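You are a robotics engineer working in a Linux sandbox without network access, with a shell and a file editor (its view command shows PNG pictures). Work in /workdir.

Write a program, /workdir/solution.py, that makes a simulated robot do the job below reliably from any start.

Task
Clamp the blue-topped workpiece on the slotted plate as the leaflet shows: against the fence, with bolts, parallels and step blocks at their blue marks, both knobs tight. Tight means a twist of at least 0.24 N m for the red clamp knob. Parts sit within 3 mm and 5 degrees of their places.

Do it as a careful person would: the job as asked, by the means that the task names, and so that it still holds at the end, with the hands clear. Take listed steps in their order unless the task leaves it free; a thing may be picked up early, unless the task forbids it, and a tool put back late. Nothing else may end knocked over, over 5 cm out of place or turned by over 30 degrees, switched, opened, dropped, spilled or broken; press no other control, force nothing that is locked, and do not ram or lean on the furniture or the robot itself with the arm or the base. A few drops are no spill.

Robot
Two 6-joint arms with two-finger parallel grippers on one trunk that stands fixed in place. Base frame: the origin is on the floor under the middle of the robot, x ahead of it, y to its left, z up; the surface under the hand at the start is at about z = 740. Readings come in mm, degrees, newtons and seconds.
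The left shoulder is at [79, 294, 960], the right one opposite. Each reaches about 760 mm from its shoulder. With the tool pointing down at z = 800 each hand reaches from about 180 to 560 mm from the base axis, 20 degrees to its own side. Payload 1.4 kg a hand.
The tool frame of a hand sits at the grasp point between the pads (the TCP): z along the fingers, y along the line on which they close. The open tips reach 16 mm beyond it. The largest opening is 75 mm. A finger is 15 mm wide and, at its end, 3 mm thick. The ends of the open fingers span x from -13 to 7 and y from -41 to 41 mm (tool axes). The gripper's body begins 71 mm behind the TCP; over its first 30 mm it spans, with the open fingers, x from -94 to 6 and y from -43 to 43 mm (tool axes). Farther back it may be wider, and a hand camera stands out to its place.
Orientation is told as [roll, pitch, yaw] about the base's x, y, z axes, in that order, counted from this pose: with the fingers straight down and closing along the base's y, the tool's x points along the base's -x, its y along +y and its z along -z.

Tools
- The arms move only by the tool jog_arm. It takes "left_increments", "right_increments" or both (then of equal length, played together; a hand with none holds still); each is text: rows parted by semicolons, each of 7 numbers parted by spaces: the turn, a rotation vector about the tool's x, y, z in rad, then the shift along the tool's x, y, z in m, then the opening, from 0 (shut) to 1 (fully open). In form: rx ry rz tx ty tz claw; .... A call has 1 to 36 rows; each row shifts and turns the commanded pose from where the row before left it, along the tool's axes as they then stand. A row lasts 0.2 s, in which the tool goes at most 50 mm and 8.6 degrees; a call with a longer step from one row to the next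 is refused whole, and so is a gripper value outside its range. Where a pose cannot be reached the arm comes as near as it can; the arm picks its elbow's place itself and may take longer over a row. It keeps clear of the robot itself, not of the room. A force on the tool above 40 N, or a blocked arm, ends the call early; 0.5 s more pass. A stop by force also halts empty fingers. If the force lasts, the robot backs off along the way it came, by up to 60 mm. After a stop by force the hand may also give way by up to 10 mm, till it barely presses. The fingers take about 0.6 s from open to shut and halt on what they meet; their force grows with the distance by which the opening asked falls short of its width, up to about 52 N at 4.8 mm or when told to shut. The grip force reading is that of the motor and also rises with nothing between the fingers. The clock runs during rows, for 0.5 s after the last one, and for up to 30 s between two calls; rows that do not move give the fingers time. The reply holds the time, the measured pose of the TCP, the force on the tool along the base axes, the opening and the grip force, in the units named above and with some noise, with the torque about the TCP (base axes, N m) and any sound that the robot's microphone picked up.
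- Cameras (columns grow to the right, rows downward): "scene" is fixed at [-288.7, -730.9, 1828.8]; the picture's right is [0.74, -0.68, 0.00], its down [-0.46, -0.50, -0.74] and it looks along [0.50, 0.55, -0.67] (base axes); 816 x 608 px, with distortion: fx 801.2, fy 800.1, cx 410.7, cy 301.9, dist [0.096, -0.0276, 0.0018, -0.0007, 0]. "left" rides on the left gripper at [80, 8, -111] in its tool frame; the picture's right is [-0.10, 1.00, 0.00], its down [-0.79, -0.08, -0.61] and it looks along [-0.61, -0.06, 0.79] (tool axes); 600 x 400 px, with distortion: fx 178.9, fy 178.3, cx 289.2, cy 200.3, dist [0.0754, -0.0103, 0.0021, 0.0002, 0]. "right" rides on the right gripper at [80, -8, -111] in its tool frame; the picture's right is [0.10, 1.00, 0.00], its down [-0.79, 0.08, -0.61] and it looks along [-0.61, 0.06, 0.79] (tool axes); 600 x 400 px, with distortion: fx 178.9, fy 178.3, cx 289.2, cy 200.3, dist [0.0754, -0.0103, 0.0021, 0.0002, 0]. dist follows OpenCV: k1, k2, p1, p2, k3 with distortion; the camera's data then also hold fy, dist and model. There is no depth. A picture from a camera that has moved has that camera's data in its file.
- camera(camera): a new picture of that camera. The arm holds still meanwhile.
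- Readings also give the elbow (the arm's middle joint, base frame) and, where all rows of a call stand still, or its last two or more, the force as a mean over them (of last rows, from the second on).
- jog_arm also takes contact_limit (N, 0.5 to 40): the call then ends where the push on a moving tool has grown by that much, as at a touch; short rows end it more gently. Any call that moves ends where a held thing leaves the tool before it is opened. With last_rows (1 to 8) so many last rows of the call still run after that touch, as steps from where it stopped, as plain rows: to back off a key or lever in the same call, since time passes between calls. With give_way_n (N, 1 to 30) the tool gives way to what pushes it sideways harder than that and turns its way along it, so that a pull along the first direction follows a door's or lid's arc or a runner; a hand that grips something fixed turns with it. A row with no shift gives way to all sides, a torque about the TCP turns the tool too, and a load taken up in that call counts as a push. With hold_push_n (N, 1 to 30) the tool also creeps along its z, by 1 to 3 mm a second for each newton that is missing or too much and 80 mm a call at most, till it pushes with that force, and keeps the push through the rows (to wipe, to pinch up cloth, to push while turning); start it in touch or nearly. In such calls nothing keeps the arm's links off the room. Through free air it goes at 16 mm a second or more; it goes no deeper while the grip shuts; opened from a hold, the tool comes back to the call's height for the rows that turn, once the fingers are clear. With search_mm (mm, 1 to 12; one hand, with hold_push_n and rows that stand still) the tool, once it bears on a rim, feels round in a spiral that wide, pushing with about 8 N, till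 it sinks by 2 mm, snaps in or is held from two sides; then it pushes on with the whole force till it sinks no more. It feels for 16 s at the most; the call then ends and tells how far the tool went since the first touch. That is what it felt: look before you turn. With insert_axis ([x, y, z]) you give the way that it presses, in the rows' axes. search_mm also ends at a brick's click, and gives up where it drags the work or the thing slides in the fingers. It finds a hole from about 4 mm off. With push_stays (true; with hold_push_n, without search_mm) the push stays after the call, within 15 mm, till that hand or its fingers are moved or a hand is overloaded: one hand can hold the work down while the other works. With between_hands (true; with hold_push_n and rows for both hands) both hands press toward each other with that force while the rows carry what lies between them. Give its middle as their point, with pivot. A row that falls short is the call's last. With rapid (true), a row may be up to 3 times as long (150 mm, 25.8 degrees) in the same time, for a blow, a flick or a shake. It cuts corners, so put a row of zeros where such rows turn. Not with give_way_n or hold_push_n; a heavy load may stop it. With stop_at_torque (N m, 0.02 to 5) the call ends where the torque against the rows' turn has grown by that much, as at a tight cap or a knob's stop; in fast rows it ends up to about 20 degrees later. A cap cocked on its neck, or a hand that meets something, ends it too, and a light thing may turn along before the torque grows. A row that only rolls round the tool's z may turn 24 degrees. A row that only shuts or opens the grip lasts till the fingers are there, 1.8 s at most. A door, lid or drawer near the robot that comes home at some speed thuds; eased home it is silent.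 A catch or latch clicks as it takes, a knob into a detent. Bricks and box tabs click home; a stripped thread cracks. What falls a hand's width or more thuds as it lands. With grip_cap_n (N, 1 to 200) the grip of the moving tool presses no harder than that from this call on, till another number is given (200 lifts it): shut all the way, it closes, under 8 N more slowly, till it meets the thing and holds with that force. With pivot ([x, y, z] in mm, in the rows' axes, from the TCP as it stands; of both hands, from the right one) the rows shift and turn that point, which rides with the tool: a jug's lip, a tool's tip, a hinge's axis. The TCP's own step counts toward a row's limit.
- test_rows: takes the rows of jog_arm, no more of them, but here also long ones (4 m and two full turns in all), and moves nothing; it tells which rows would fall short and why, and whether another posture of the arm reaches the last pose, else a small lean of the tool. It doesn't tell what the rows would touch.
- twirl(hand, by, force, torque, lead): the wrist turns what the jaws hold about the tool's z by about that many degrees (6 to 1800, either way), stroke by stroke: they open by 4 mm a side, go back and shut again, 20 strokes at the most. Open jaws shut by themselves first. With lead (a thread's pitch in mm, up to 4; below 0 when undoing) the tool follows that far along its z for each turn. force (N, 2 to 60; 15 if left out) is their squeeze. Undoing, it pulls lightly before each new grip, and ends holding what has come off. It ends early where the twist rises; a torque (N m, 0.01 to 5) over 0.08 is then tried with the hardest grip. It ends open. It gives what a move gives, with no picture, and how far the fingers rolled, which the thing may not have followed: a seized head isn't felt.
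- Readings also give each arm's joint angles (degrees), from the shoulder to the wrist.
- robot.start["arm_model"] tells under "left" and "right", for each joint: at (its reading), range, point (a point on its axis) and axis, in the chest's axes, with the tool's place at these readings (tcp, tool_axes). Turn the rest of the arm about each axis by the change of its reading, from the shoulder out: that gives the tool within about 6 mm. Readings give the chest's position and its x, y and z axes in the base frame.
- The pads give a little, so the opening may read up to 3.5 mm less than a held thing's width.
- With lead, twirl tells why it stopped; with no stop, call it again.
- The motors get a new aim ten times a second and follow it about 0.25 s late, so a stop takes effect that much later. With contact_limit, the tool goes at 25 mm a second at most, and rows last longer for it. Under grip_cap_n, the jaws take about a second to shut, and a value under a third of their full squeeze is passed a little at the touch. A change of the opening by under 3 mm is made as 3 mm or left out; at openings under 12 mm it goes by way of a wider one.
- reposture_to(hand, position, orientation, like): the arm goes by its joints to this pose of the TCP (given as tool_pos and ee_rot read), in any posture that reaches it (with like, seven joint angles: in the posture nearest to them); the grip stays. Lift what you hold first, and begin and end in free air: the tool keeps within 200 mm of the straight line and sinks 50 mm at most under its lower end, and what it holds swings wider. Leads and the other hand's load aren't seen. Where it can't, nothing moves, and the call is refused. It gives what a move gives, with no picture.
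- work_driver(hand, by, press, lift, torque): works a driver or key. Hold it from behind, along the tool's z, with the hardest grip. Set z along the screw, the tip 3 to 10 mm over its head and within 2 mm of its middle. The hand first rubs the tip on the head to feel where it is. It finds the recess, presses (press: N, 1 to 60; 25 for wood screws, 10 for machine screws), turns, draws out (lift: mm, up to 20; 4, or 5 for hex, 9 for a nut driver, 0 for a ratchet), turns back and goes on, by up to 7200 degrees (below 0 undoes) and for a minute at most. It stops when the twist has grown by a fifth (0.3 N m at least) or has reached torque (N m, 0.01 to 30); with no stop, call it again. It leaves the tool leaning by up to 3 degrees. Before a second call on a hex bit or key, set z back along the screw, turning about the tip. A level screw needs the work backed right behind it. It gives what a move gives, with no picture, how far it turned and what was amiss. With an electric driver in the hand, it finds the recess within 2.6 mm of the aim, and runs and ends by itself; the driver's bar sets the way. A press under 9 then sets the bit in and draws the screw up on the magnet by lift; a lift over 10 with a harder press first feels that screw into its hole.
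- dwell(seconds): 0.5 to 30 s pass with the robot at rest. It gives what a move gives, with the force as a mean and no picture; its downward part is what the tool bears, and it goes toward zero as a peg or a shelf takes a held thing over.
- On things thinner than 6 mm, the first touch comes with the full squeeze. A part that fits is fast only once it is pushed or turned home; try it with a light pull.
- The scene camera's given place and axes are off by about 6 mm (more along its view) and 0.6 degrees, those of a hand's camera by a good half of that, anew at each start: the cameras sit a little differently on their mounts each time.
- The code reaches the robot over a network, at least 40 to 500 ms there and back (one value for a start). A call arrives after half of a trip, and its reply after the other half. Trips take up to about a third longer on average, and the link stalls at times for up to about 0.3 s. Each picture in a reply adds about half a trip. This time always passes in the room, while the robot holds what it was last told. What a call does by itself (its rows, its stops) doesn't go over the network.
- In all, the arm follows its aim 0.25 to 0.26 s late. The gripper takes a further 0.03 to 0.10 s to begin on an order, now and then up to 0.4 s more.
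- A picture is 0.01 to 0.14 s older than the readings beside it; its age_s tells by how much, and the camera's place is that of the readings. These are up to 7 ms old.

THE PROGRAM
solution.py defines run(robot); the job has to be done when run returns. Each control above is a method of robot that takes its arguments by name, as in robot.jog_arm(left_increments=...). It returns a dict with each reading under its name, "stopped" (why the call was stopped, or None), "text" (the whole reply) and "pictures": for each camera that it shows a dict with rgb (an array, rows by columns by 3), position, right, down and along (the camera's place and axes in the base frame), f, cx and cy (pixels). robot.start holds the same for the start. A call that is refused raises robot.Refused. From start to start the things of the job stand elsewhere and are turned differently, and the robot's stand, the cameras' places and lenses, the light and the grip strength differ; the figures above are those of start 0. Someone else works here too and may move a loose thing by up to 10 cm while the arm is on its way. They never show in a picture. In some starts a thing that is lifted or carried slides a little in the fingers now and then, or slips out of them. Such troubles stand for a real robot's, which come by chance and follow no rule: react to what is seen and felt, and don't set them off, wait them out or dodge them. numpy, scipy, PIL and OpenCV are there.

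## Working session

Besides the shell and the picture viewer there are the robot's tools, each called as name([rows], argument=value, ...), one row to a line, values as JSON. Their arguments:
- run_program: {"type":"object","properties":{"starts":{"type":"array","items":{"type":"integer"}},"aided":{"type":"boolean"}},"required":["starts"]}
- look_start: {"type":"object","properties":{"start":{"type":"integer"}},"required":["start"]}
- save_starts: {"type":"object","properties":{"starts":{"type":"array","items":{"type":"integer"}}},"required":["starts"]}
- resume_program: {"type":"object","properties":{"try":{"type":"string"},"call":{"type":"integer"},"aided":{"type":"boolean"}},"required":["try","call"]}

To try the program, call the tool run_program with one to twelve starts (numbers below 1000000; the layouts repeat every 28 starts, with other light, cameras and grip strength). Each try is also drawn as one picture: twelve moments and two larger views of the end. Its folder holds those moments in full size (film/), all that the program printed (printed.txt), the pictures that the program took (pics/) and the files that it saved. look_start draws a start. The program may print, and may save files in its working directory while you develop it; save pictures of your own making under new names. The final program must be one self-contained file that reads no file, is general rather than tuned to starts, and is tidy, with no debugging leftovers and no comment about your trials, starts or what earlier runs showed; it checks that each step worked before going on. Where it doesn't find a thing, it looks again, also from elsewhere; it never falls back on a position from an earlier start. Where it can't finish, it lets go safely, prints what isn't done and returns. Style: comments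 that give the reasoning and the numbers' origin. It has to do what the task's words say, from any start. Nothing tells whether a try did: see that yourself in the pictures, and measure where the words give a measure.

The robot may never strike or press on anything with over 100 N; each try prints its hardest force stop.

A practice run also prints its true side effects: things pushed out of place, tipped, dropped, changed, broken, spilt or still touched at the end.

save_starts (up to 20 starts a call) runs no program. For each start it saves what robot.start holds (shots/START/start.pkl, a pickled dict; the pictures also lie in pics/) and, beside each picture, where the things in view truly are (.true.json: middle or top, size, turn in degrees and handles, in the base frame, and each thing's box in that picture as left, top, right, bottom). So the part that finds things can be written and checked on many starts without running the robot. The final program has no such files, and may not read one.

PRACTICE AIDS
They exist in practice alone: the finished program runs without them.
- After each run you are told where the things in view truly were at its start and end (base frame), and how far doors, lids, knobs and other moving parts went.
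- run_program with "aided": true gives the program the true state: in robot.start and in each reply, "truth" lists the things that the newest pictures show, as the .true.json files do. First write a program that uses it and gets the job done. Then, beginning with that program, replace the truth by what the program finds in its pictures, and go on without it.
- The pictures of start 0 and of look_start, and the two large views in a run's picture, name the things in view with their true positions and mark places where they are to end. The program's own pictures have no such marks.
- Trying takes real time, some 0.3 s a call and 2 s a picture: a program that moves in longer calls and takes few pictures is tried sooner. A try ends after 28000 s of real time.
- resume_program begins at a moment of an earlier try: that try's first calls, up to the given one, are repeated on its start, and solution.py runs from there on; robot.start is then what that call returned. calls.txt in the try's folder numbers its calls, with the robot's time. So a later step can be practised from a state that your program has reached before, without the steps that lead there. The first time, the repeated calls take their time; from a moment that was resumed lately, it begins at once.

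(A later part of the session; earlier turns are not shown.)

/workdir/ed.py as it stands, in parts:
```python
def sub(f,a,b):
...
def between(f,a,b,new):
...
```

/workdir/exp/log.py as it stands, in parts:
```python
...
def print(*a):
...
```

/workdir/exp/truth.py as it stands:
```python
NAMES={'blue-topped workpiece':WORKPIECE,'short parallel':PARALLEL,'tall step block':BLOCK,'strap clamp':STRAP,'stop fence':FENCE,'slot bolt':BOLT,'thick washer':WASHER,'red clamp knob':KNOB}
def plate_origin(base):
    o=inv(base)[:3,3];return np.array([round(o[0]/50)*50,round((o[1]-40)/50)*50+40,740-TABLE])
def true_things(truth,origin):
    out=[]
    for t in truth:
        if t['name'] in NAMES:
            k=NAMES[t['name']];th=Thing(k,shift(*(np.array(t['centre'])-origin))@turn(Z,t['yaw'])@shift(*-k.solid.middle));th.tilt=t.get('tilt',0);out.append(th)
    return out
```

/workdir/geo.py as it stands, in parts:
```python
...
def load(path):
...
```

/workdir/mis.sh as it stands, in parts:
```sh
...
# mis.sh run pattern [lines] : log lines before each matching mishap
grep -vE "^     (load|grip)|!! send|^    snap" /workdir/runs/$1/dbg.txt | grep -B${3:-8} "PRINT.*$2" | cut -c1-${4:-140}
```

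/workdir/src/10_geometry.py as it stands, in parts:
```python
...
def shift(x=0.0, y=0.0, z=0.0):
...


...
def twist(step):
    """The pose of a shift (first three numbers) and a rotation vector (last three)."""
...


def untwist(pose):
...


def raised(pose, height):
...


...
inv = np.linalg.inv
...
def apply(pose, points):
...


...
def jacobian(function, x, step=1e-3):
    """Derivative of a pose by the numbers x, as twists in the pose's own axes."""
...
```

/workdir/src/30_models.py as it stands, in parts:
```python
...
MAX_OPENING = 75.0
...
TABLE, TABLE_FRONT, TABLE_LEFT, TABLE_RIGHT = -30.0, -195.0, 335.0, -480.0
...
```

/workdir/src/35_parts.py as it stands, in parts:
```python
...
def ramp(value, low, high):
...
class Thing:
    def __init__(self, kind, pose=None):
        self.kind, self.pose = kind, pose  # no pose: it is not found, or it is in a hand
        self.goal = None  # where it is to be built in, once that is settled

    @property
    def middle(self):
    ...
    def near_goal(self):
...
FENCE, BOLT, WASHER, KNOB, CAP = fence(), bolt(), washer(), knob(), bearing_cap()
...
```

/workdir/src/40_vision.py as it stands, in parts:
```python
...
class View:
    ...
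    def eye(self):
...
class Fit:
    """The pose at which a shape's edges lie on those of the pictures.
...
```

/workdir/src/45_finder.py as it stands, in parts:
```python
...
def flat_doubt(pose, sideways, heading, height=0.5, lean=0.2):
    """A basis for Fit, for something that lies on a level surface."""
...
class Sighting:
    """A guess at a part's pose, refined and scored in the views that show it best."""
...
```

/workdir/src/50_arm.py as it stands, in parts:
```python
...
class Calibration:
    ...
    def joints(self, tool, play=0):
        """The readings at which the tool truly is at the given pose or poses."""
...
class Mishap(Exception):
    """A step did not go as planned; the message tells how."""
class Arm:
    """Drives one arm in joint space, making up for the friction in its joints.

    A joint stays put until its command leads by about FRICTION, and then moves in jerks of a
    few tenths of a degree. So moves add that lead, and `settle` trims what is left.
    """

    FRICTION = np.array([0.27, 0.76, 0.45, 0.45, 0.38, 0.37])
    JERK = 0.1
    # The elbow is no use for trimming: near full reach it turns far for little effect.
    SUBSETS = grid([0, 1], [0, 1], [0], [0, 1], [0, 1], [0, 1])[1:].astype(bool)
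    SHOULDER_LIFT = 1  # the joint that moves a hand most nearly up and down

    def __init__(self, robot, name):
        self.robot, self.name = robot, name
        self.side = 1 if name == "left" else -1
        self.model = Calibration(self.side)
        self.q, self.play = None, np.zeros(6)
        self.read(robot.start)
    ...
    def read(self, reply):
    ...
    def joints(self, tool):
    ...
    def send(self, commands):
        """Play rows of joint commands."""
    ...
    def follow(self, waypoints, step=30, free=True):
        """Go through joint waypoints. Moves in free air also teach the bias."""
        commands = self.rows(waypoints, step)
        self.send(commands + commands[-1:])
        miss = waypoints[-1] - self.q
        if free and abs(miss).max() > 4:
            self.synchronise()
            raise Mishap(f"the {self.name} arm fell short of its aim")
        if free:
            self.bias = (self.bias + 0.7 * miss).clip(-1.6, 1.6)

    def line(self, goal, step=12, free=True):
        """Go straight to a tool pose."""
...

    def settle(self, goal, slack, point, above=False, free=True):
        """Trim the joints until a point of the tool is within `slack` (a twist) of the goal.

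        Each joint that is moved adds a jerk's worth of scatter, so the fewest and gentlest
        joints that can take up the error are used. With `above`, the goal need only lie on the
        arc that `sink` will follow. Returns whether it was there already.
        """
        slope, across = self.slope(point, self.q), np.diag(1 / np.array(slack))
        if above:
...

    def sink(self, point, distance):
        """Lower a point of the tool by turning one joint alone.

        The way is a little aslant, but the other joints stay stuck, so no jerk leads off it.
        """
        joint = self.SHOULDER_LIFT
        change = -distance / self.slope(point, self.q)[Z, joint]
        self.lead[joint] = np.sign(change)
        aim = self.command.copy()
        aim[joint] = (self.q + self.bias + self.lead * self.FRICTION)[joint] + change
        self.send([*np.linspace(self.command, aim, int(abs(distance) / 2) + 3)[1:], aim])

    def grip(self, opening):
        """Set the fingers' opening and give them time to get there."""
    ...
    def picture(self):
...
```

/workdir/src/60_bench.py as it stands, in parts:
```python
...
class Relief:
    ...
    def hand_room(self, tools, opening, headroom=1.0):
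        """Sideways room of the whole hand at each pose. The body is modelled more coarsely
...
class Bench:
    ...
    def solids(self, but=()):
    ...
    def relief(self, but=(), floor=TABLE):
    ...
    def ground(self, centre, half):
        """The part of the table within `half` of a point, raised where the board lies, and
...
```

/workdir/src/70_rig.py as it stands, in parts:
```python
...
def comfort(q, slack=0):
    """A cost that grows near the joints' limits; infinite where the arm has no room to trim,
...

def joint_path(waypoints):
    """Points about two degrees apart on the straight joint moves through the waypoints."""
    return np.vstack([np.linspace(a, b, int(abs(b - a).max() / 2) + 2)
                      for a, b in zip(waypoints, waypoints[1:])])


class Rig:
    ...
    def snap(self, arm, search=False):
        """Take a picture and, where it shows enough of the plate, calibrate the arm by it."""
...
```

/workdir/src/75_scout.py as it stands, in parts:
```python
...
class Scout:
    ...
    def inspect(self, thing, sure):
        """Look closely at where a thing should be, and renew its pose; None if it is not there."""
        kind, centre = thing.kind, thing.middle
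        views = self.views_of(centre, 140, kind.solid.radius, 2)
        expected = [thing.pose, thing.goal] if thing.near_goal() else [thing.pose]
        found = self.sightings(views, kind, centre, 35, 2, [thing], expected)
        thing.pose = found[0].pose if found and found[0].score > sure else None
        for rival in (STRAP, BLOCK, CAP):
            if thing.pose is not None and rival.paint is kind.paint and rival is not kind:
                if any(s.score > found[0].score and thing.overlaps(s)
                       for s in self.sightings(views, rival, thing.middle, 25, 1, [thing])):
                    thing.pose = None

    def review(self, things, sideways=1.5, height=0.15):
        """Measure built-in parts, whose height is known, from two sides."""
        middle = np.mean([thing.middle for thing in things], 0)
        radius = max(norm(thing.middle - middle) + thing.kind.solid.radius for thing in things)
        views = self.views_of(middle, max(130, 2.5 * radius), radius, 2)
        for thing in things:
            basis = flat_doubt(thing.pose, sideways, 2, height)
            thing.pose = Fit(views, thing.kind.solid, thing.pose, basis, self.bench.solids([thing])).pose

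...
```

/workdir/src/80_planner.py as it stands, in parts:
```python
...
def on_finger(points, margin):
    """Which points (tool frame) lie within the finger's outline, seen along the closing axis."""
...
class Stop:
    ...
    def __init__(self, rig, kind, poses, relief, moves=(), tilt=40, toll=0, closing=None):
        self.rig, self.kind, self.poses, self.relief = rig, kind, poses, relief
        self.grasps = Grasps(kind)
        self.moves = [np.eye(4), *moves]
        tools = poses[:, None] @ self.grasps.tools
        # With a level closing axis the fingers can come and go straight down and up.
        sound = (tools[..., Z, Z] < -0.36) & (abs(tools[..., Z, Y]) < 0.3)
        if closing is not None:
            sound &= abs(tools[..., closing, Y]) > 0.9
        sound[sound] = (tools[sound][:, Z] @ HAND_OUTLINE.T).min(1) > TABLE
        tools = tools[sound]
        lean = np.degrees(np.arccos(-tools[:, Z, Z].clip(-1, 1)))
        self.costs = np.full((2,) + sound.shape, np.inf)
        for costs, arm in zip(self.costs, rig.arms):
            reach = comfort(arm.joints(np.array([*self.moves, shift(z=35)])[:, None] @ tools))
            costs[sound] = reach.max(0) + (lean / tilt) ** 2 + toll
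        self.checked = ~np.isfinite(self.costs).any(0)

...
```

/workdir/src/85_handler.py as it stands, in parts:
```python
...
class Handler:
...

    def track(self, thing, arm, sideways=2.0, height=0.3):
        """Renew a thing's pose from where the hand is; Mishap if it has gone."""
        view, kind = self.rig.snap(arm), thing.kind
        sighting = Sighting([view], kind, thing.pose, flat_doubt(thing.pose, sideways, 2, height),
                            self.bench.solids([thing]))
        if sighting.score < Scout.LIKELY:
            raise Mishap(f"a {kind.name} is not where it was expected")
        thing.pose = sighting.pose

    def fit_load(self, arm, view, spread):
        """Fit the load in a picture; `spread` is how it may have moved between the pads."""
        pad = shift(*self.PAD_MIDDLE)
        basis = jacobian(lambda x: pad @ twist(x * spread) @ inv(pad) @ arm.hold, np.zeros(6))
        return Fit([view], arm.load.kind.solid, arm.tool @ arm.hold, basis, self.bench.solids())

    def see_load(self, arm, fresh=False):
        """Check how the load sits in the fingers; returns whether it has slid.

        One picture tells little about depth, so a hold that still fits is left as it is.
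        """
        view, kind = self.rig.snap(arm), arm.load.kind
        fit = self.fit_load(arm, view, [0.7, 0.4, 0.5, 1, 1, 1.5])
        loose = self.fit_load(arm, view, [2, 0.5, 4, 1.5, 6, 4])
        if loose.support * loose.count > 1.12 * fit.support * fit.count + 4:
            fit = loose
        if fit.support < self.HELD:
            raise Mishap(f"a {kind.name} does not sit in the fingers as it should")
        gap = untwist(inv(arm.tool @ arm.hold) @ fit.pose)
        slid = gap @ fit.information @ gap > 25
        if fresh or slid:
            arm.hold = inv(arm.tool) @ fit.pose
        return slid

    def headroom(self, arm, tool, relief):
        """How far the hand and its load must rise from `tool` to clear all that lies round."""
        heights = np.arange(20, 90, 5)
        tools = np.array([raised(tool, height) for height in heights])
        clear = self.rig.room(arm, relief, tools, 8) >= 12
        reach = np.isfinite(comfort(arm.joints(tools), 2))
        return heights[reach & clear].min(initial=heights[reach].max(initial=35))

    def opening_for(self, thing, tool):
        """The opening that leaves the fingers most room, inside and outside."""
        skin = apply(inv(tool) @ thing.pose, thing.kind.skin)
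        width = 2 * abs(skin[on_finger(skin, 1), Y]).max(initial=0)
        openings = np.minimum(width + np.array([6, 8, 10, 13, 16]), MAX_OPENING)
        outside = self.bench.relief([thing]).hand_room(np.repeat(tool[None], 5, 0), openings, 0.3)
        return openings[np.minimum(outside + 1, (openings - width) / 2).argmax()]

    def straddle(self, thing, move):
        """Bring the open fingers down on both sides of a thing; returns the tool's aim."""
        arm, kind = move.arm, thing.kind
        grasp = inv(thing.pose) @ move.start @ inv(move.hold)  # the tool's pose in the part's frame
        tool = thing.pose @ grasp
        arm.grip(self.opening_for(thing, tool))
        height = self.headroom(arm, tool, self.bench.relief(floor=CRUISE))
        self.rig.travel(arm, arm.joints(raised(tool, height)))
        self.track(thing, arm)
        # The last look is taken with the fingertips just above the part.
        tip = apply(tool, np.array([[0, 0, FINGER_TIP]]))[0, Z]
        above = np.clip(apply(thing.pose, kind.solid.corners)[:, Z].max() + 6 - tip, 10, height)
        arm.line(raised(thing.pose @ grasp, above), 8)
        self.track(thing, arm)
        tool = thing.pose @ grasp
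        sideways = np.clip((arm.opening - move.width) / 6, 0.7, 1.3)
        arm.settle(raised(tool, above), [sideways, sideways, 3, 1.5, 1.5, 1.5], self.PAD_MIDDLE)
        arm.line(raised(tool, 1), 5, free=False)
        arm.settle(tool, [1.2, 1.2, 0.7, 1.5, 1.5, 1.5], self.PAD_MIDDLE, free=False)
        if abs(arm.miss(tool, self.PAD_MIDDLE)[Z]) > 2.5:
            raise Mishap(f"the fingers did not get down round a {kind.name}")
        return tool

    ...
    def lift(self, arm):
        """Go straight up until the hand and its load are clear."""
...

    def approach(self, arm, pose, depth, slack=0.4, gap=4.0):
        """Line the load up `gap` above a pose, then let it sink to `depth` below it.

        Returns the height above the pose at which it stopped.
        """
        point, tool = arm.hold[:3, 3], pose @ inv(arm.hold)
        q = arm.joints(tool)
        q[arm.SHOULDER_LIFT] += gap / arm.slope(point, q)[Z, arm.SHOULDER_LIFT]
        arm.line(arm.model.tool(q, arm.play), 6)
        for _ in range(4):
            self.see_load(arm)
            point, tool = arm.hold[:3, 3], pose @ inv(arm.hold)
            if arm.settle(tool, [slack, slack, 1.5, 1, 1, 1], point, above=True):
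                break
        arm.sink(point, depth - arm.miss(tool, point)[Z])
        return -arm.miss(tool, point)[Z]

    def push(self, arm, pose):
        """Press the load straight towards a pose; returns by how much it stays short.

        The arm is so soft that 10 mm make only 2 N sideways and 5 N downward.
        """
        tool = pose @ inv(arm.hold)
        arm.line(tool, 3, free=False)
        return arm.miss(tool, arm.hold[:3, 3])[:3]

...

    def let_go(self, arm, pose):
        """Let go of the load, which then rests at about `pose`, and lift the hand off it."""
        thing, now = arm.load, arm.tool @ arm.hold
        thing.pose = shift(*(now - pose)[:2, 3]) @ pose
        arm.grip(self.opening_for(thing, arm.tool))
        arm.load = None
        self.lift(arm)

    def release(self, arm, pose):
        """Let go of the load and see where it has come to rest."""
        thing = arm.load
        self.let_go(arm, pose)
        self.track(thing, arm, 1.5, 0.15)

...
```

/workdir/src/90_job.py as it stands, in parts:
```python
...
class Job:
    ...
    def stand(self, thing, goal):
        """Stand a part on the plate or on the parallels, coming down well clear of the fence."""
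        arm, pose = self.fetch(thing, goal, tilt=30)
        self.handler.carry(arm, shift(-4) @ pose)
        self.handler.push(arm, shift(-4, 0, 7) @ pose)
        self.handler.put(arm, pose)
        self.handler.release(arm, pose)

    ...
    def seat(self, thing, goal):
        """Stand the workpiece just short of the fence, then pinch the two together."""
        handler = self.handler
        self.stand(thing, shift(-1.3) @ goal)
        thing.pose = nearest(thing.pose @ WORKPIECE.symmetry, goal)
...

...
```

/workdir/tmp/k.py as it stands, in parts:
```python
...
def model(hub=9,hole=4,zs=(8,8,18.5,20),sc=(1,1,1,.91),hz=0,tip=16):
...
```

```bash
cd /workdir && export OMP_NUM_THREADS=1 && cat > tmp/a1.py <<'E'
import pickle,glob,numpy as np
np.set_printoptions(precision=2,suppress=True,linewidth=200)
R=[]
for f in sorted(glob.glob('runs/02[345]_*/log.pkl')):
    L=pickle.load(open(f,'rb'))
    if 'q' not in L or not len(L['q']): continue
    Q=L['q']
    for a,b in zip(Q,Q[1:]):
        if a[1]==b[1] and abs(a[4]-b[4])<1e-6 and abs(a[2:8]-b[2:8]).max()>1e-6 and abs(a[2:8]-b[2:8]).max()<3: R.append(np.r_[b[10],b[2:8]-a[2:8],b[8:14]-a[8:14],b[2:8]-b[8:14]])
R=np.array(R)
for lo,hi in((25,35),(35,45),(45,55),(55,70),(70,90),(90,140)):
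    r=R[(R[:,0]>lo)&(R[:,0]<=hi)];print(lo,hi,len(r),'elbow change rms %.2f'%np.sqrt((r[:,9]**2).mean()),'lag mean %.2f sd %.2f'%(r[:,15].mean(),r[:,15].std()))
print(R[R[:,0]<45][:40])
E
python - < tmp/a1.py; sed -n 60,123p src/10_geometry.py
```

```text
25 35 8 elbow change rms 1.06 lag mean -1.66 sd 0.74
35 45 50 elbow change rms 0.47 lag mean -1.07 sd 0.56
45 55 132 elbow change rms 0.32 lag mean -0.04 sd 0.57
55 70 207 elbow change rms 0.19 lag mean 0.11 sd 0.88
70 90 279 elbow change rms 0.18 lag mean -0.17 sd 0.72
90 140 344 elbow change rms 0.12 lag mean -0.25 sd 0.88
[[39.01  0.    0.    0.    0.75  0.87  0.5   0.02 -0.12  0.32 -0.26  0.11 -0.03 -0.34  1.32 -1.63  0.72  1.14 -0.2 ]
 [39.02  0.    0.    0.    0.09  0.44  0.    0.01  0.02  0.01  0.01  0.08  0.13 -0.35  1.3  -1.64  0.8   1.5  -0.33]
 [39.02  0.    0.    0.    0.    0.37 -0.61  0.01 -0.    0.   -0.    0.02 -0.12 -0.36  1.3  -1.64  0.8   1.85 -0.82]
 [38.97  0.    0.    0.    0.    0.35 -0.12  0.02  0.05 -0.05 -0.03  0.09  0.01 -0.37  1.25 -1.59  0.83  2.12 -0.95]
 [38.47  0.    0.    0.    0.14  0.29  0.    0.12  0.25 -0.5   0.37  0.41 -0.31 -0.49  1.01 -1.09  0.6   1.99 -0.64]
 [38.48  0.    0.    0.    0.23  0.39  0.69  0.02  0.03  0.01 -0.    0.09  0.23 -0.51  0.98 -1.1   0.83  2.29 -0.18]
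 [38.54  0.    0.    0.    0.14  0.36  0.11 -0.   -0.03  0.06  0.49  0.71 -0.02 -0.51  1.01 -1.16  0.48  1.94 -0.05]
 [38.52  0.    0.    0.   -0.83 -0.69  0.18 -0.    0.01 -0.01 -0.03 -0.02  0.02 -0.51  1.   -1.14 -0.32  1.26  0.11]
 [39.02  0.    0.    0.   -0.26 -0.23  0.17  0.   -0.23  0.5  -0.38  0.01  0.06 -0.51  1.23 -1.64 -0.2   1.03  0.21]
 [38.71  0.    0.    0.   -0.25 -0.23  0.13  0.    0.18 -0.31  0.2  -0.02  0.01 -0.51  1.05 -1.33 -0.65  0.81  0.33]
 [38.78  0.    0.    0.   -0.23 -0.23  0.13  0.01 -0.07  0.07 -0.15  0.    0.51 -0.52  1.12 -1.4  -0.73  0.58 -0.05]
 [38.79  0.    0.    0.   -0.13 -0.2  -0.53 -0.02 -0.    0.    0.01 -0.05 -0.   -0.5   1.12 -1.41 -0.87  0.43 -0.58]
 [38.78  0.    0.    0.    0.   -0.15  0.55 -0.04 -0.   -0.01 -0.01 -0.14 -0.01 -0.46  1.12 -1.4  -0.86  0.42 -0.01]
 [38.6   0.    0.    0.   -0.19 -0.11 -0.52 -0.    0.1  -0.18  0.12 -0.02  0.   -0.46  1.02 -1.22 -1.17  0.33 -0.54]
 [38.71  0.    0.    0.   -0.18 -0.11 -0.08  0.01 -0.08  0.11 -0.1   0.01 -0.27 -0.47  1.1  -1.33 -1.25  0.21 -0.35]
 [38.68  0.    0.    0.   -0.17 -0.11  0.    0.01  0.04 -0.03 -0.    0.    0.   -0.48  1.06 -1.29 -1.42  0.1  -0.35]
 [38.62  0.    0.    0.   -0.15 -0.11  0.   -0.02  0.03 -0.06  0.04 -0.1   0.07 -0.46  1.04 -1.23 -1.61  0.09 -0.41]
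 [38.78  0.    0.    0.   -0.14  0.    0.53 -0.01 -0.1   0.16 -0.15  0.02  0.22 -0.45  1.14 -1.4  -1.6   0.07 -0.1 ]
 [38.78  0.    0.    0.   -0.1   0.    0.    0.01  0.01  0.01  0.   -0.    0.   -0.46  1.13 -1.4  -1.7   0.08 -0.1 ]
 [38.78  0.    0.    0.    0.    0.    0.14  0.    0.    0.    0.    0.    0.   -0.46  1.13 -1.4  -1.7   0.08  0.04]
 [38.8   0.    0.    0.   -0.11  0.    0.    0.02  0.03  0.02 -0.   -0.01  0.01 -0.48  1.1  -1.42 -1.81  0.08  0.03]
 [38.74  0.    0.    0.   -0.12  0.    0.   -0.    0.03 -0.06  0.02 -0.02 -0.01 -0.48  1.07 -1.35 -1.95  0.1   0.04]
 [37.79  0.    0.    0.   -0.1   0.    0.    0.01  0.46 -0.95  0.68 -0.   -0.   -0.49  0.61 -0.41 -2.73  0.1   0.04]
 [37.6   0.    0.    0.   -0.09  0.    0.   -0.02  0.08 -0.19  0.12 -0.07 -0.01 -0.47  0.53 -0.22 -2.95  0.17  0.05]
 [37.6   0.    0.    0.    0.    0.    0.07 -0.    0.   -0.   -0.01 -0.02  0.02 -0.47  0.53 -0.22 -2.94  0.19  0.1 ]
 [38.05  0.    1.56  0.    0.    0.    0.   -0.02 -0.14  0.46 -0.42 -0.07  0.16 -0.45  2.23 -0.67 -2.51  0.26 -0.07]
 [40.34  0.    0.52  0.   -0.3   0.67  0.    0.06  0.81 -0.16  0.04  0.19 -0.19  0.18  1.16 -0.5  -0.31  0.24 -0.3 ]
 [40.3   0.    0.    0.   -0.55  0.1   0.   -0.    0.1  -0.04 -0.35  0.02 -0.18  0.18  1.07 -0.46 -0.52  0.32 -0.12]
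 [40.29  0.   -1.08  0.    0.    0.    0.52  0.03 -0.08 -0.01 -0.72  0.1   0.09  0.15  0.07 -0.45  0.2   0.22  0.31]
 [40.38  0.    0.    0.    0.86  0.    0.   -0.   -0.06  0.09  0.32 -0.   -0.01  0.15  0.13 -0.54  0.74  0.22  0.32]
 [42.77  0.    0.    0.    0.   -0.34  0.35  0.05  0.03 -0.03  0.01 -0.    0.01 -0.18 -0.82 -0.16 -0.21 -0.5   0.16]
 [38.31  0.   -1.07  0.   -0.22 -0.32  0.    0.02 -0.07  0.03 -0.18 -0.11  0.09 -0.2   0.41 -1.27  0.49 -0.65 -0.01]
 [37.47  0.    0.    0.    0.79  0.    0.    0.01 -0.04  0.09 -0.09  0.06  0.01 -0.01  1.42 -1.68  1.13 -0.04 -0.33]
 [37.18  0.    0.    0.    0.28  0.    0.   -0.02  0.15 -0.29  0.78  0.02  0.01  0.01  1.26 -1.39  0.62 -0.06 -0.34]
 [37.12  0.    0.    0.   -0.78  0.    0.    0.03  0.03 -0.07 -0.17  0.02 -0.02 -0.02  1.23 -1.33  0.01 -0.08 -0.32]
 [43.51  0.    0.3   0.    1.09  0.    0.   -0.05  0.58 -0.41  1.4  -0.08  0.01 -0.14  1.41 -1.09  0.65 -0.36 -0.39]
 [44.62  0.    0.32  0.   -0.17  0.    0.    0.    0.3   0.32 -0.48 -0.   -0.01  0.23  1.77 -1.41  0.62  0.19 -0.52]
 [34.59  0.   -1.2   0.   -0.52 -0.28 -0.67 -0.08 -1.19  0.62 -0.78 -0.22 -0.18 -0.29 -0.36 -1.27  0.48 -0.48 -0.45]
 [36.1   0.    0.75  0.    0.   -0.62 -0.06 -0.12  1.19 -0.29 -0.08 -0.21 -0.28 -0.    0.81  0.07  0.05 -0.2  -0.3 ]
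 [35.2   0.   -1.05  0.    0.75 -0.17  0.   -0.03  0.01 -0.9   1.49  0.01 -0.02  0.03 -0.25  0.96 -0.69 -0.38 -0.28]]
def apply(pose, points):
    return points @ np.swapaxes(pose[..., :3, :3], -1, -2) + pose[..., None, :3, 3]


def unit(vectors):
    return vectors / (norm(vectors, axis=-1, keepdims=True) + 1e-12)


def grid(*axes):
    """All combinations of the given values, one to a row."""
    return np.stack(np.meshgrid(*axes, indexing="ij"), -1).reshape(-1, len(axes)).astype(float)


# ---------------------------------------------------------------- arm kinematics
# Link lengths and joint ranges are those of robot.start["arm_model"]. `side` is +1 for the
# left arm and -1 for its mirror image, the right one. The third of the seven joints in the
# readings is a dummy and is left out.

SHOULDER = np.array([60.0, 300.0, 960.0])
UPPER_ARM, FOREARM, ELBOW_OFFSET, SHOULDER_OFFSET = 264.0, 245.0, 60.0, 20.0
WRIST, HAND, TCP_OFFSET = 73.9, 166.4, 44.0
JOINT_MIN = np.array([-148.0, -88.0, 15.0, -88.0, 2.0, -118.0])
JOINT_MAX = np.array([173.0, 118.0, 175.0, 88.0, 178.0, 118.0])
FINGERS_DOWN = turn(Y, 180)


def forward(q, side):
    """The tool's pose in the base frame for the joint angles q[..., 6]."""
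    return (shift(*SHOULDER * [1, side, 1]) @ turn(Z, -side * q[..., 0]) @ shift(SHOULDER_OFFSET)
            @ turn(Y, q[..., 1]) @ shift(z=UPPER_ARM)
            @ turn(Y, q[..., 2]) @ shift(-ELBOW_OFFSET, 0, FOREARM)
            @ turn(Y, q[..., 3]) @ shift(z=WRIST)
            @ turn(X, -side * (q[..., 4] - 90)) @ turn(Z, -side * q[..., 5])
            @ shift(TCP_OFFSET, 0, HAND))


def backward(pose, side):
    """Joint angles (elbow up) for tool poses; NaN where the arm is too short."""
    wrist = (pose @ [-TCP_OFFSET, 0, -HAND, 1])[..., :3] - SHOULDER * [1, side, 1]
    azimuth = np.degrees(np.arctan2(wrist[..., 1], wrist[..., 0]))
    m = turn(Z, -azimuth) @ pose
    pitch = np.arctan2(m[..., 0, 2], m[..., 2, 2]) % (2 * np.pi)
    out = np.hypot(wrist[..., 0], wrist[..., 1]) - SHOULDER_OFFSET - WRIST * np.sin(pitch)
    up = wrist[..., 2] - WRIST * np.cos(pitch)
    lower = np.hypot(FOREARM, ELBOW_OFFSET)
    cos = (out ** 2 + up ** 2 - UPPER_ARM ** 2 - lower ** 2) / (2 * UPPER_ARM * lower)
    bend = np.arccos(np.where(abs(cos) <= 1, cos, np.nan))
    lift = np.arctan2(out, up) - np.arctan2(lower * np.sin(bend), UPPER_ARM + lower * cos)
    elbow = bend + np.arctan2(ELBOW_OFFSET, FOREARM)
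    rest = np.degrees([lift, elbow, pitch - lift - elbow,
                       np.pi / 2 + side * np.arcsin(m[..., 1, 2].clip(-1, 1)),
                       -side * np.arctan2(m[..., 1, 0], m[..., 1, 1])])
    return np.stack([-side * azimuth, *rest], -1)


def joint_room(q):
    """Degrees to the nearest joint limit; negative where the pose is out of reach."""
    return np.nan_to_num(np.minimum(q - JOINT_MIN, JOINT_MAX - q).min(-1), nan=-99.0)


def jacobian(function, x, step=1e-3):
    """Derivative of a pose by the numbers x, as twists in the pose's own axes."""
    home = inv(function(x))
    return untwist(np.array([home @ function(x + e) for e in np.eye(len(x)) * step])).T / step
```

```bash
cd /workdir && grep -B1 "PRINT.*not where it was" runs/02[2-5]_*/dbg.txt | grep -v "^--" | sed 's/runs\///; s/\/dbg.txt//' | paste - - | awk '{$7="";print}' | cut -c1-140; grep -A1 "sight c" runs/025_start*/dbg.txt | grep -v "^--" | sed 's/runs\///; s/\/dbg.txt//' | paste - - | awk '{split($3,a,"=");split($4,b,"=");if(a[2]+b[2]<0.9 && $7=="track")print}' | cut -c1-200
```

```text
025_start3- sight c=0.00 s=0.00 n=131 025_start3:PRINT  a strap is not where it was expected. t=1091
025_start3- sight c=0.31 s=0.32 n=99 025_start3:PRINT  a knob is not where it was expected. t=1382
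025_start3- sight c=0.30 s=0.30 n=99 025_start3:PRINT  a knob is not where it was expected. t=1412
025_start3- sight c=0.34 s=0.30 n=99 025_start3:PRINT  a knob is not where it was expected. t=1442
025_start3- sight c=0.32 s=0.29 n=99 025_start3:PRINT  a knob is not where it was expected. t=1471
025_start3- sight c=0.30 s=0.30 n=99 025_start3:PRINT  a knob is not where it was expected. t=1502
025_start3- sight c=0.30 s=0.28 n=99 025_start3:PRINT  a knob is not where it was expected. t=1531
025_start7- sight c=0.00 s=0.00 n=0 025_start7:PRINT  a step block is not where it was expected. t=638
025_start7- sight c=0.17 s=0.45 n=35 025_start7:PRINT  a washer is not where it was expected. t=1104
025_start7- sight c=0.29 s=0.29 n=37 025_start7:PRINT  a washer is not where it was expected. t=1184
025_start7- sight c=0.26 s=0.25 n=32 025_start7:PRINT  a washer is not where it was expected. t=1417
025_start12:     sight c=0.27 s=0.53 n=233	025_start12-   track workpiece (-137.0 290.2 -29.5 yaw 22.7 tilt 0.3) moved [ 0.3  0.5  0.1 -0.  -0.   0.5] err [0.9 2.2 0.5] yaw 1
025_start16:     sight c=0.07 s=0.79 n=96	025_start16-   track parallel (-124.3 -59.8 -29.8 yaw 29.8 tilt 0.0) moved [-0.   0.2  0.  -0.   0.1 -0.2] err [-0.3  0.2  0.2] yaw -0
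025_start16:     sight c=0.05 s=0.68 n=96	025_start16-   track parallel (-124.4 -59.8 -29.8 yaw 29.6 tilt 0.1) moved [ 0.   0.1 -0.  -0.   0.  -0.3] err [-0.3  0.3  0.2] yaw -0
025_start3:     sight c=0.45 s=0.44 n=88	025_start3-   track bolt (-0.3 43.5 -13.5 yaw -90.0 tilt 0.0) moved [-0.5 -0.3 -0.   0.  -0.  -0. ] err [-0.3  0.5  0.5] yaw -0
025_start3:     sight c=0.47 s=0.43 n=88	025_start3-   track bolt (0.1 -42.4 -13.5 yaw -90.0 tilt 0.0) moved [-0.6  0.1 -0.   0.  -0.  -0. ] err [ 0.1 -0.4  0.5] yaw -1
025_start3:     sight c=0.47 s=0.43 n=131	025_start3-   track step block (-0.6 100.9 22.5 yaw 157.4 tilt 90.0) moved [ 0.  -0.1 -0.5 -1.4  0.  -0. ] err [-0.1 -0.6  0.5] yaw 0
025_start3:     sight c=0.50 s=0.33 n=48	025_start3-   track washer (-34.3 -247.4 -11.9 yaw 3.5 tilt 0.1) moved [ 0.8  0.1  0.  -0.   0.  -0. ] err [-1.3 -0.4  1.1] yaw -0
025_start3:     sight c=0.35 s=0.48 n=37	025_start3-   track washer (0.6 -42.0 46.0 yaw 90.0 tilt 0.0) moved [-0.2  1.5 -0.  -0.   0.  -0. ] err [ 0.6  1.  -0. ] yaw 0
025_start3:     sight c=0.55 s=0.33 n=48	025_start3-   track washer (-29.1 -314.6 -12.6 yaw 3.5 tilt 0.1) moved [ 1.1  1.   0.  -0.   0.   0. ] err [-0.1  0.4  0.4] yaw -0
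025_start3:     sight c=0.37 s=0.51 n=33	025_start3-   track washer (-0.0 44.4 46.0 yaw 90.0 tilt 0.0) moved [-0.9  2.4 -0.   0.   0.   0. ] err [-0.   1.4 -0. ] yaw 0
```

```bash
cd /workdir && cat ed.py && cat > tmp/e1.py <<'E'
exec(open('ed.py').read())
A='src/50_arm.py';H='src/85_handler.py';J='src/90_job.py';S='src/75_scout.py';P='src/80_planner.py'
sub(A,'''    JERK = 0.1
''','''    JERK = 0.1
    MOST_BIAS = np.array([1, 2, 2, 3, 3, 1.5])  # a step block held far out bends a joint so far
''')
sub(A,'''        if free:
            self.bias = (self.bias + 0.7 * miss).clip(-1.6, 1.6)
''','''        if free:
            self.bias = (self.bias + 0.7 * miss).clip(-self.MOST_BIAS, self.MOST_BIAS)
''')
between(A,'    def settle(','    def sink(','''    def settle(self, goal, slack, point, on_arc=False, free=True):
        """Trim the joints until a point of the tool is within `slack` (a twist) of the goal.

        Each joint that is moved adds a jerk's worth of scatter, so the fewest and gentlest
        joints that can take up the error are used. With `on_arc`, the sideways error is counted
        from the arc that `sink` will follow. Returns whether it was there already.
        """
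        slope, across, bias = self.slope(point, self.q), np.eye(6), self.bias
        if on_arc:
            across[:, Z] = -slope[:, self.SHOULDER_LIFT] / slope[Z, self.SHOULDER_LIFT]
        across /= np.array(slack)[:, None]
        slope = across @ slope
        for trims in range(7):
            miss = across @ self.miss(goal, point)
            if abs(miss).max() < 1:
                return trims == 0
            options = []
            for used in self.SUBSETS:
                change = np.zeros(6)
                few = slope[:, used]
                change[used] = np.linalg.solve(few.T @ few + np.eye(used.sum()), few.T @ miss)
                scatter = (few ** 2).sum() * self.JERK ** 2
                options.append((((miss - slope @ change) ** 2).sum() + scatter, change))
            change = min(options, key=lambda option: option[0])[1].clip(-2, 2).round(3)
            lead = np.where(change == 0, self.lead, np.sign(change))
            # Coming from rest, a joint needs less lead than after a long move.
            aim = self.command + 0.85 * change + 0.6 * (lead - self.lead) * self.FRICTION
            self.lead = lead
            self.send([aim, aim])
            if (abs(aim - self.q - bias) > self.FRICTION + 1.5).any():
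                # Something holds the hand back; more trims would only wind the arm up.
                self.bias, self.lead = bias, np.zeros(6)
                self.send([self.q + bias])
                break
            if free:
                lag = (aim - self.q - lead * self.FRICTION).clip(-self.MOST_BIAS, self.MOST_BIAS)
                self.bias = 0.7 * self.bias + 0.3 * lag
        return False

    def up_the_arc(self, tool, point, height):
        """The pose from which `sink` lowers a point of the tool by `height`, to the pose `tool`."""
        q = self.joints(tool)
        q[self.SHOULDER_LIFT] += height / self.slope(point, q)[Z, self.SHOULDER_LIFT]
        return self.model.tool(q, self.play)

''')
between(H,'    def track(','    def headroom(','''    def track(self, thing, arm, sideways=2.0, height=0.3):
        """Renew a thing's pose from where the hand is; Mishap if it has gone."""
        view, kind = self.rig.snap(arm), thing.kind
        sighting = Sighting([view], kind, thing.pose, flat_doubt(thing.pose, sideways, 2, height),
                            self.bench.solids([thing]))
        if sighting.fit.count < 15:
            return  # it is out of sight, so the fingers will have to tell
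        # A part scores 0.6 even in a poor picture, and bare table next to nothing.
        if sighting.score < max(0.55 - 0.1 * thing.alarms, 0.3):
            thing.alarms += 1
            raise Mishap(f"a {kind.name} is not where it was expected")
        thing.pose = sighting.pose

    def fit_load(self, arm, view, slide):
        """Fit the load in a picture. Its weight may have drawn it down by about `slide`."""
        down = np.r_[-arm.tool[Z, :3] * [1, 0, 1], 0, 0, 0]
        spread = np.c_[np.diag([0.7, 0.4, 0.5, 1, 1 + slide / 4, 1.5]), slide * down]
        pad = shift(*self.PAD_MIDDLE)
        basis = jacobian(lambda x: pad @ twist(spread @ x) @ inv(pad) @ arm.hold, np.zeros(7))
        return Fit([view], arm.load.kind.solid, arm.tool @ arm.hold, basis, self.bench.solids())

    def see_load(self, arm, fresh=False):
        """Check how the load sits in the fingers; returns whether it has slid.

        One picture tells little about depth, so a hold that still fits is left as it is.
        """
        view, kind = self.rig.snap(arm), arm.load.kind
        fit, loose = self.fit_load(arm, view, 0), self.fit_load(arm, view, 3)
        if loose.support * loose.count > 1.12 * fit.support * fit.count + 4:
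            fit = loose
        if fit.support < self.HELD:
            raise Mishap(f"a {kind.name} does not sit in the fingers as it should")
        gap = untwist(inv(arm.tool @ arm.hold) @ fit.pose)
        slid = gap @ fit.information @ gap > 25
        if fresh or slid:
            arm.hold = inv(arm.tool) @ fit.pose
        return slid

''')
between(H,'    def opening_for(','    def straddle(','''    def opening_for(self, thing, tool, width):
        """The opening that leaves the fingers most room, inside and outside."""
        skin = apply(inv(tool) @ thing.pose, thing.kind.skin)
        width = 2 * abs(skin[on_finger(skin, 1), Y]).max(initial=width / 2)
        openings = np.minimum(width + np.array([6, 8, 10, 13, 16]), MAX_OPENING)
        outside = self.bench.relief([thing]).hand_room(np.repeat(tool[None], 5, 0), openings, 0.3)
        return openings[np.minimum(outside + 1, (openings - width) / 2).argmax()]

''')
sub(H,'arm.grip(self.opening_for(thing, tool))','arm.grip(self.opening_for(thing, tool, move.width))')
sub(H,'''        arm.settle(tool, [1.2, 1.2, 0.7, 1.5, 1.5, 1.5], self.PAD_MIDDLE, free=False)
        if abs(arm.miss(tool, self.PAD_MIDDLE)[Z]) > 2.5:
            raise''','''        slack = np.array([1.2, 1.2, 0.7, 1.5, 1.5, 1.5]) + stretch(arm.q) * np.array([0.6, 0.6, 1.5, 0, 0, 0])
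        arm.settle(tool, slack, self.PAD_MIDDLE, free=False)
        if (short := -arm.miss(tool, self.PAD_MIDDLE)[Z]) > 2:
            arm.sink(self.PAD_MIDDLE, short)
        if arm.miss(tool, self.PAD_MIDDLE)[Z] < -2.5:
            raise''')
between(H,'    def approach(','    def push(','''    def approach(self, arm, pose, depth, slack=0.4):
        """Line the load up above a pose, then let it sink to `depth` below it.

        Returns the height above the pose at which it stopped. A plain move ends up to 3 mm off,
        so it aims higher than the trims, which must not let the load touch either.
        """
        arm.line(arm.up_the_arc(pose @ inv(arm.hold), arm.hold[:3, 3], 6), 6)
        for _ in range(4):
            self.see_load(arm)
            point, tool = arm.hold[:3, 3], pose @ inv(arm.hold)
            hover = arm.up_the_arc(tool, point, 4.3)
            if arm.settle(hover, [slack, slack, 2.2, 1, 1, 1], point, on_arc=True):
                break
        arm.sink(point, depth - arm.miss(tool, point)[Z])
        return -arm.miss(tool, point)[Z]

''')
between(H,'    def let_go(','    def release(','''    def let_go(self, arm, pose):
        """Let go of the load, which then rests at about `pose`, and lift the hand off it."""
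        thing = arm.load
        thing.pose = arm.tool @ arm.hold
        arm.grip(self.opening_for(thing, arm.tool, arm.width))
        arm.load, thing.pose = None, shift(*(thing.pose - pose)[:2, 3]) @ pose
        self.lift(arm)

''')
sub('src/35_parts.py','''        self.goal = None  # where it is to be built in, once that is settled
''','''        self.goal = None  # where it is to be built in, once that is settled
        self.alarms = 0  # how often it has seemed to be gone
''')
sub('src/70_rig.py','''def joint_path(''','''def stretch(q):
    """From 0 to 1, how nearly straight the arm is; then it jerks by 3 mm instead of 1."""
    return ramp(np.nan_to_num(q[..., 2]), 55, 35)


def joint_path(''')
sub(P,'''            reach = comfort(arm.joints(np.array([*self.moves, shift(z=35)])[:, None] @ tools))
            costs[sound] = reach.max(0) + (lean / tilt) ** 2 + toll
''','''            q = arm.joints(np.array([*self.moves, shift(z=35)])[:, None] @ tools)
            costs[sound] = comfort(q).max(0) + 1.5 * stretch(q[0]) + (lean / tilt) ** 2 + toll
''')
sub(J,'''        self.handler.push(arm, shift(-4, 0, 7) @ pose)
''','''        arm.line(shift(-4, 0, 9) @ pose @ inv(arm.hold), 5)
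''')
sub(J,'self.stand(thing, shift(-1.3) @ goal)','self.stand(thing, shift(-1.8) @ goal)')
sub(S,'''        thing.pose = found[0].pose if found and found[0].score > sure else None
''','''        thing.pose = found[0].pose if found and found[0].score > sure else None
        if thing.pose is not None and not thing.near_goal():
            self.ground(thing, views)
''')
sub(S,'''    def review(self''','''    def ground(self, thing, views):
        """Pictures tell height only to 2 or 3 mm, so a part that near a support is set on it."""
        levels = np.array([TABLE, TABLE + 8, 0] + [TABLE + 17] * (thing.kind is WASHER))
        gaps = levels - apply(thing.pose, thing.kind.solid.corners)[:, Z].min()
        if abs(gaps).min() < 3.5:
            pose = raised(thing.pose, gaps[abs(gaps).argmin()])
            thing.pose = Fit(views, thing.kind.solid, pose, flat_doubt(pose, 2, 1, 0.1),
                             self.bench.solids([thing])).pose

    def review(self''')
E
python - < tmp/e1.py; cat build.py; grep -n "above" src/*.py | head -20
```

```text
def sub(f,a,b):
    f='/workdir/'+f;s=open(f).read();assert s.count(a)==1,(f,s.count(a),a);open(f,'w').write(s.replace(a,b))
def between(f,a,b,new):
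    f='/workdir/'+f;s=open(f).read();i=s.index(a);j=s.index(b,i) if b else len(s);open(f,'w').write(s[:i]+new+s[j:])
import sys,glob
src=''.join(open(f).read() for f in sorted(glob.glob('/workdir/src/*.py')))
for f in sys.argv[1:]: src+='\n\n'+open(f).read()
compile(src,'solution.py','exec')
open('/workdir/solution.py','w').write(src)
src/35_parts.py:249:# and above the bolts, which are the tallest parts.
src/40_vision.py:133:    EDGE_NOISE = 0.8  # px; far above the scatter of a point, as neighbours err together
src/45_finder.py:185:    """Places on a sheet of points where the paint looks like the patch does from above."""
src/60_bench.py:8:    A hand that is above the map can also be lifted straight out.
src/60_bench.py:45:        above = points[..., 2:].astype(np.float32) - np.float32(headroom) > self.below(points)
src/60_bench.py:46:        return np.r_[-1, self.MARGINS][above.all(-2).sum(-1)]
src/70_rig.py:6:CRUISE = TABLE + 46  # above any part that someone may have put in the way
src/85_handler.py:86:        # The last look is taken with the fingertips just above the part.
src/85_handler.py:88:        above = np.clip(apply(thing.pose, kind.solid.corners)[:, Z].max() + 6 - tip, 10, height)
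src/85_handler.py:89:        arm.line(raised(thing.pose @ grasp, above), 8)
src/85_handler.py:93:        arm.settle(raised(tool, above), [sideways, sideways, 3, 1.5, 1.5, 1.5], self.PAD_MIDDLE)
src/85_handler.py:134:        """Line the load up above a pose, then let it sink to `depth` below it.
src/85_handler.py:136:        Returns the height above the pose at which it stopped. A plain move ends up to 3 mm off,
src/85_handler.py:175:        """Stand the load, which is above it, on a flat support."""
src/85_handler.py:222:        # If it has slid up between the fingers, it must be let go just above the table.
```

```bash
cd /workdir && python build.py exp/truth.py exp/log.py
```

```text
(no output)
```

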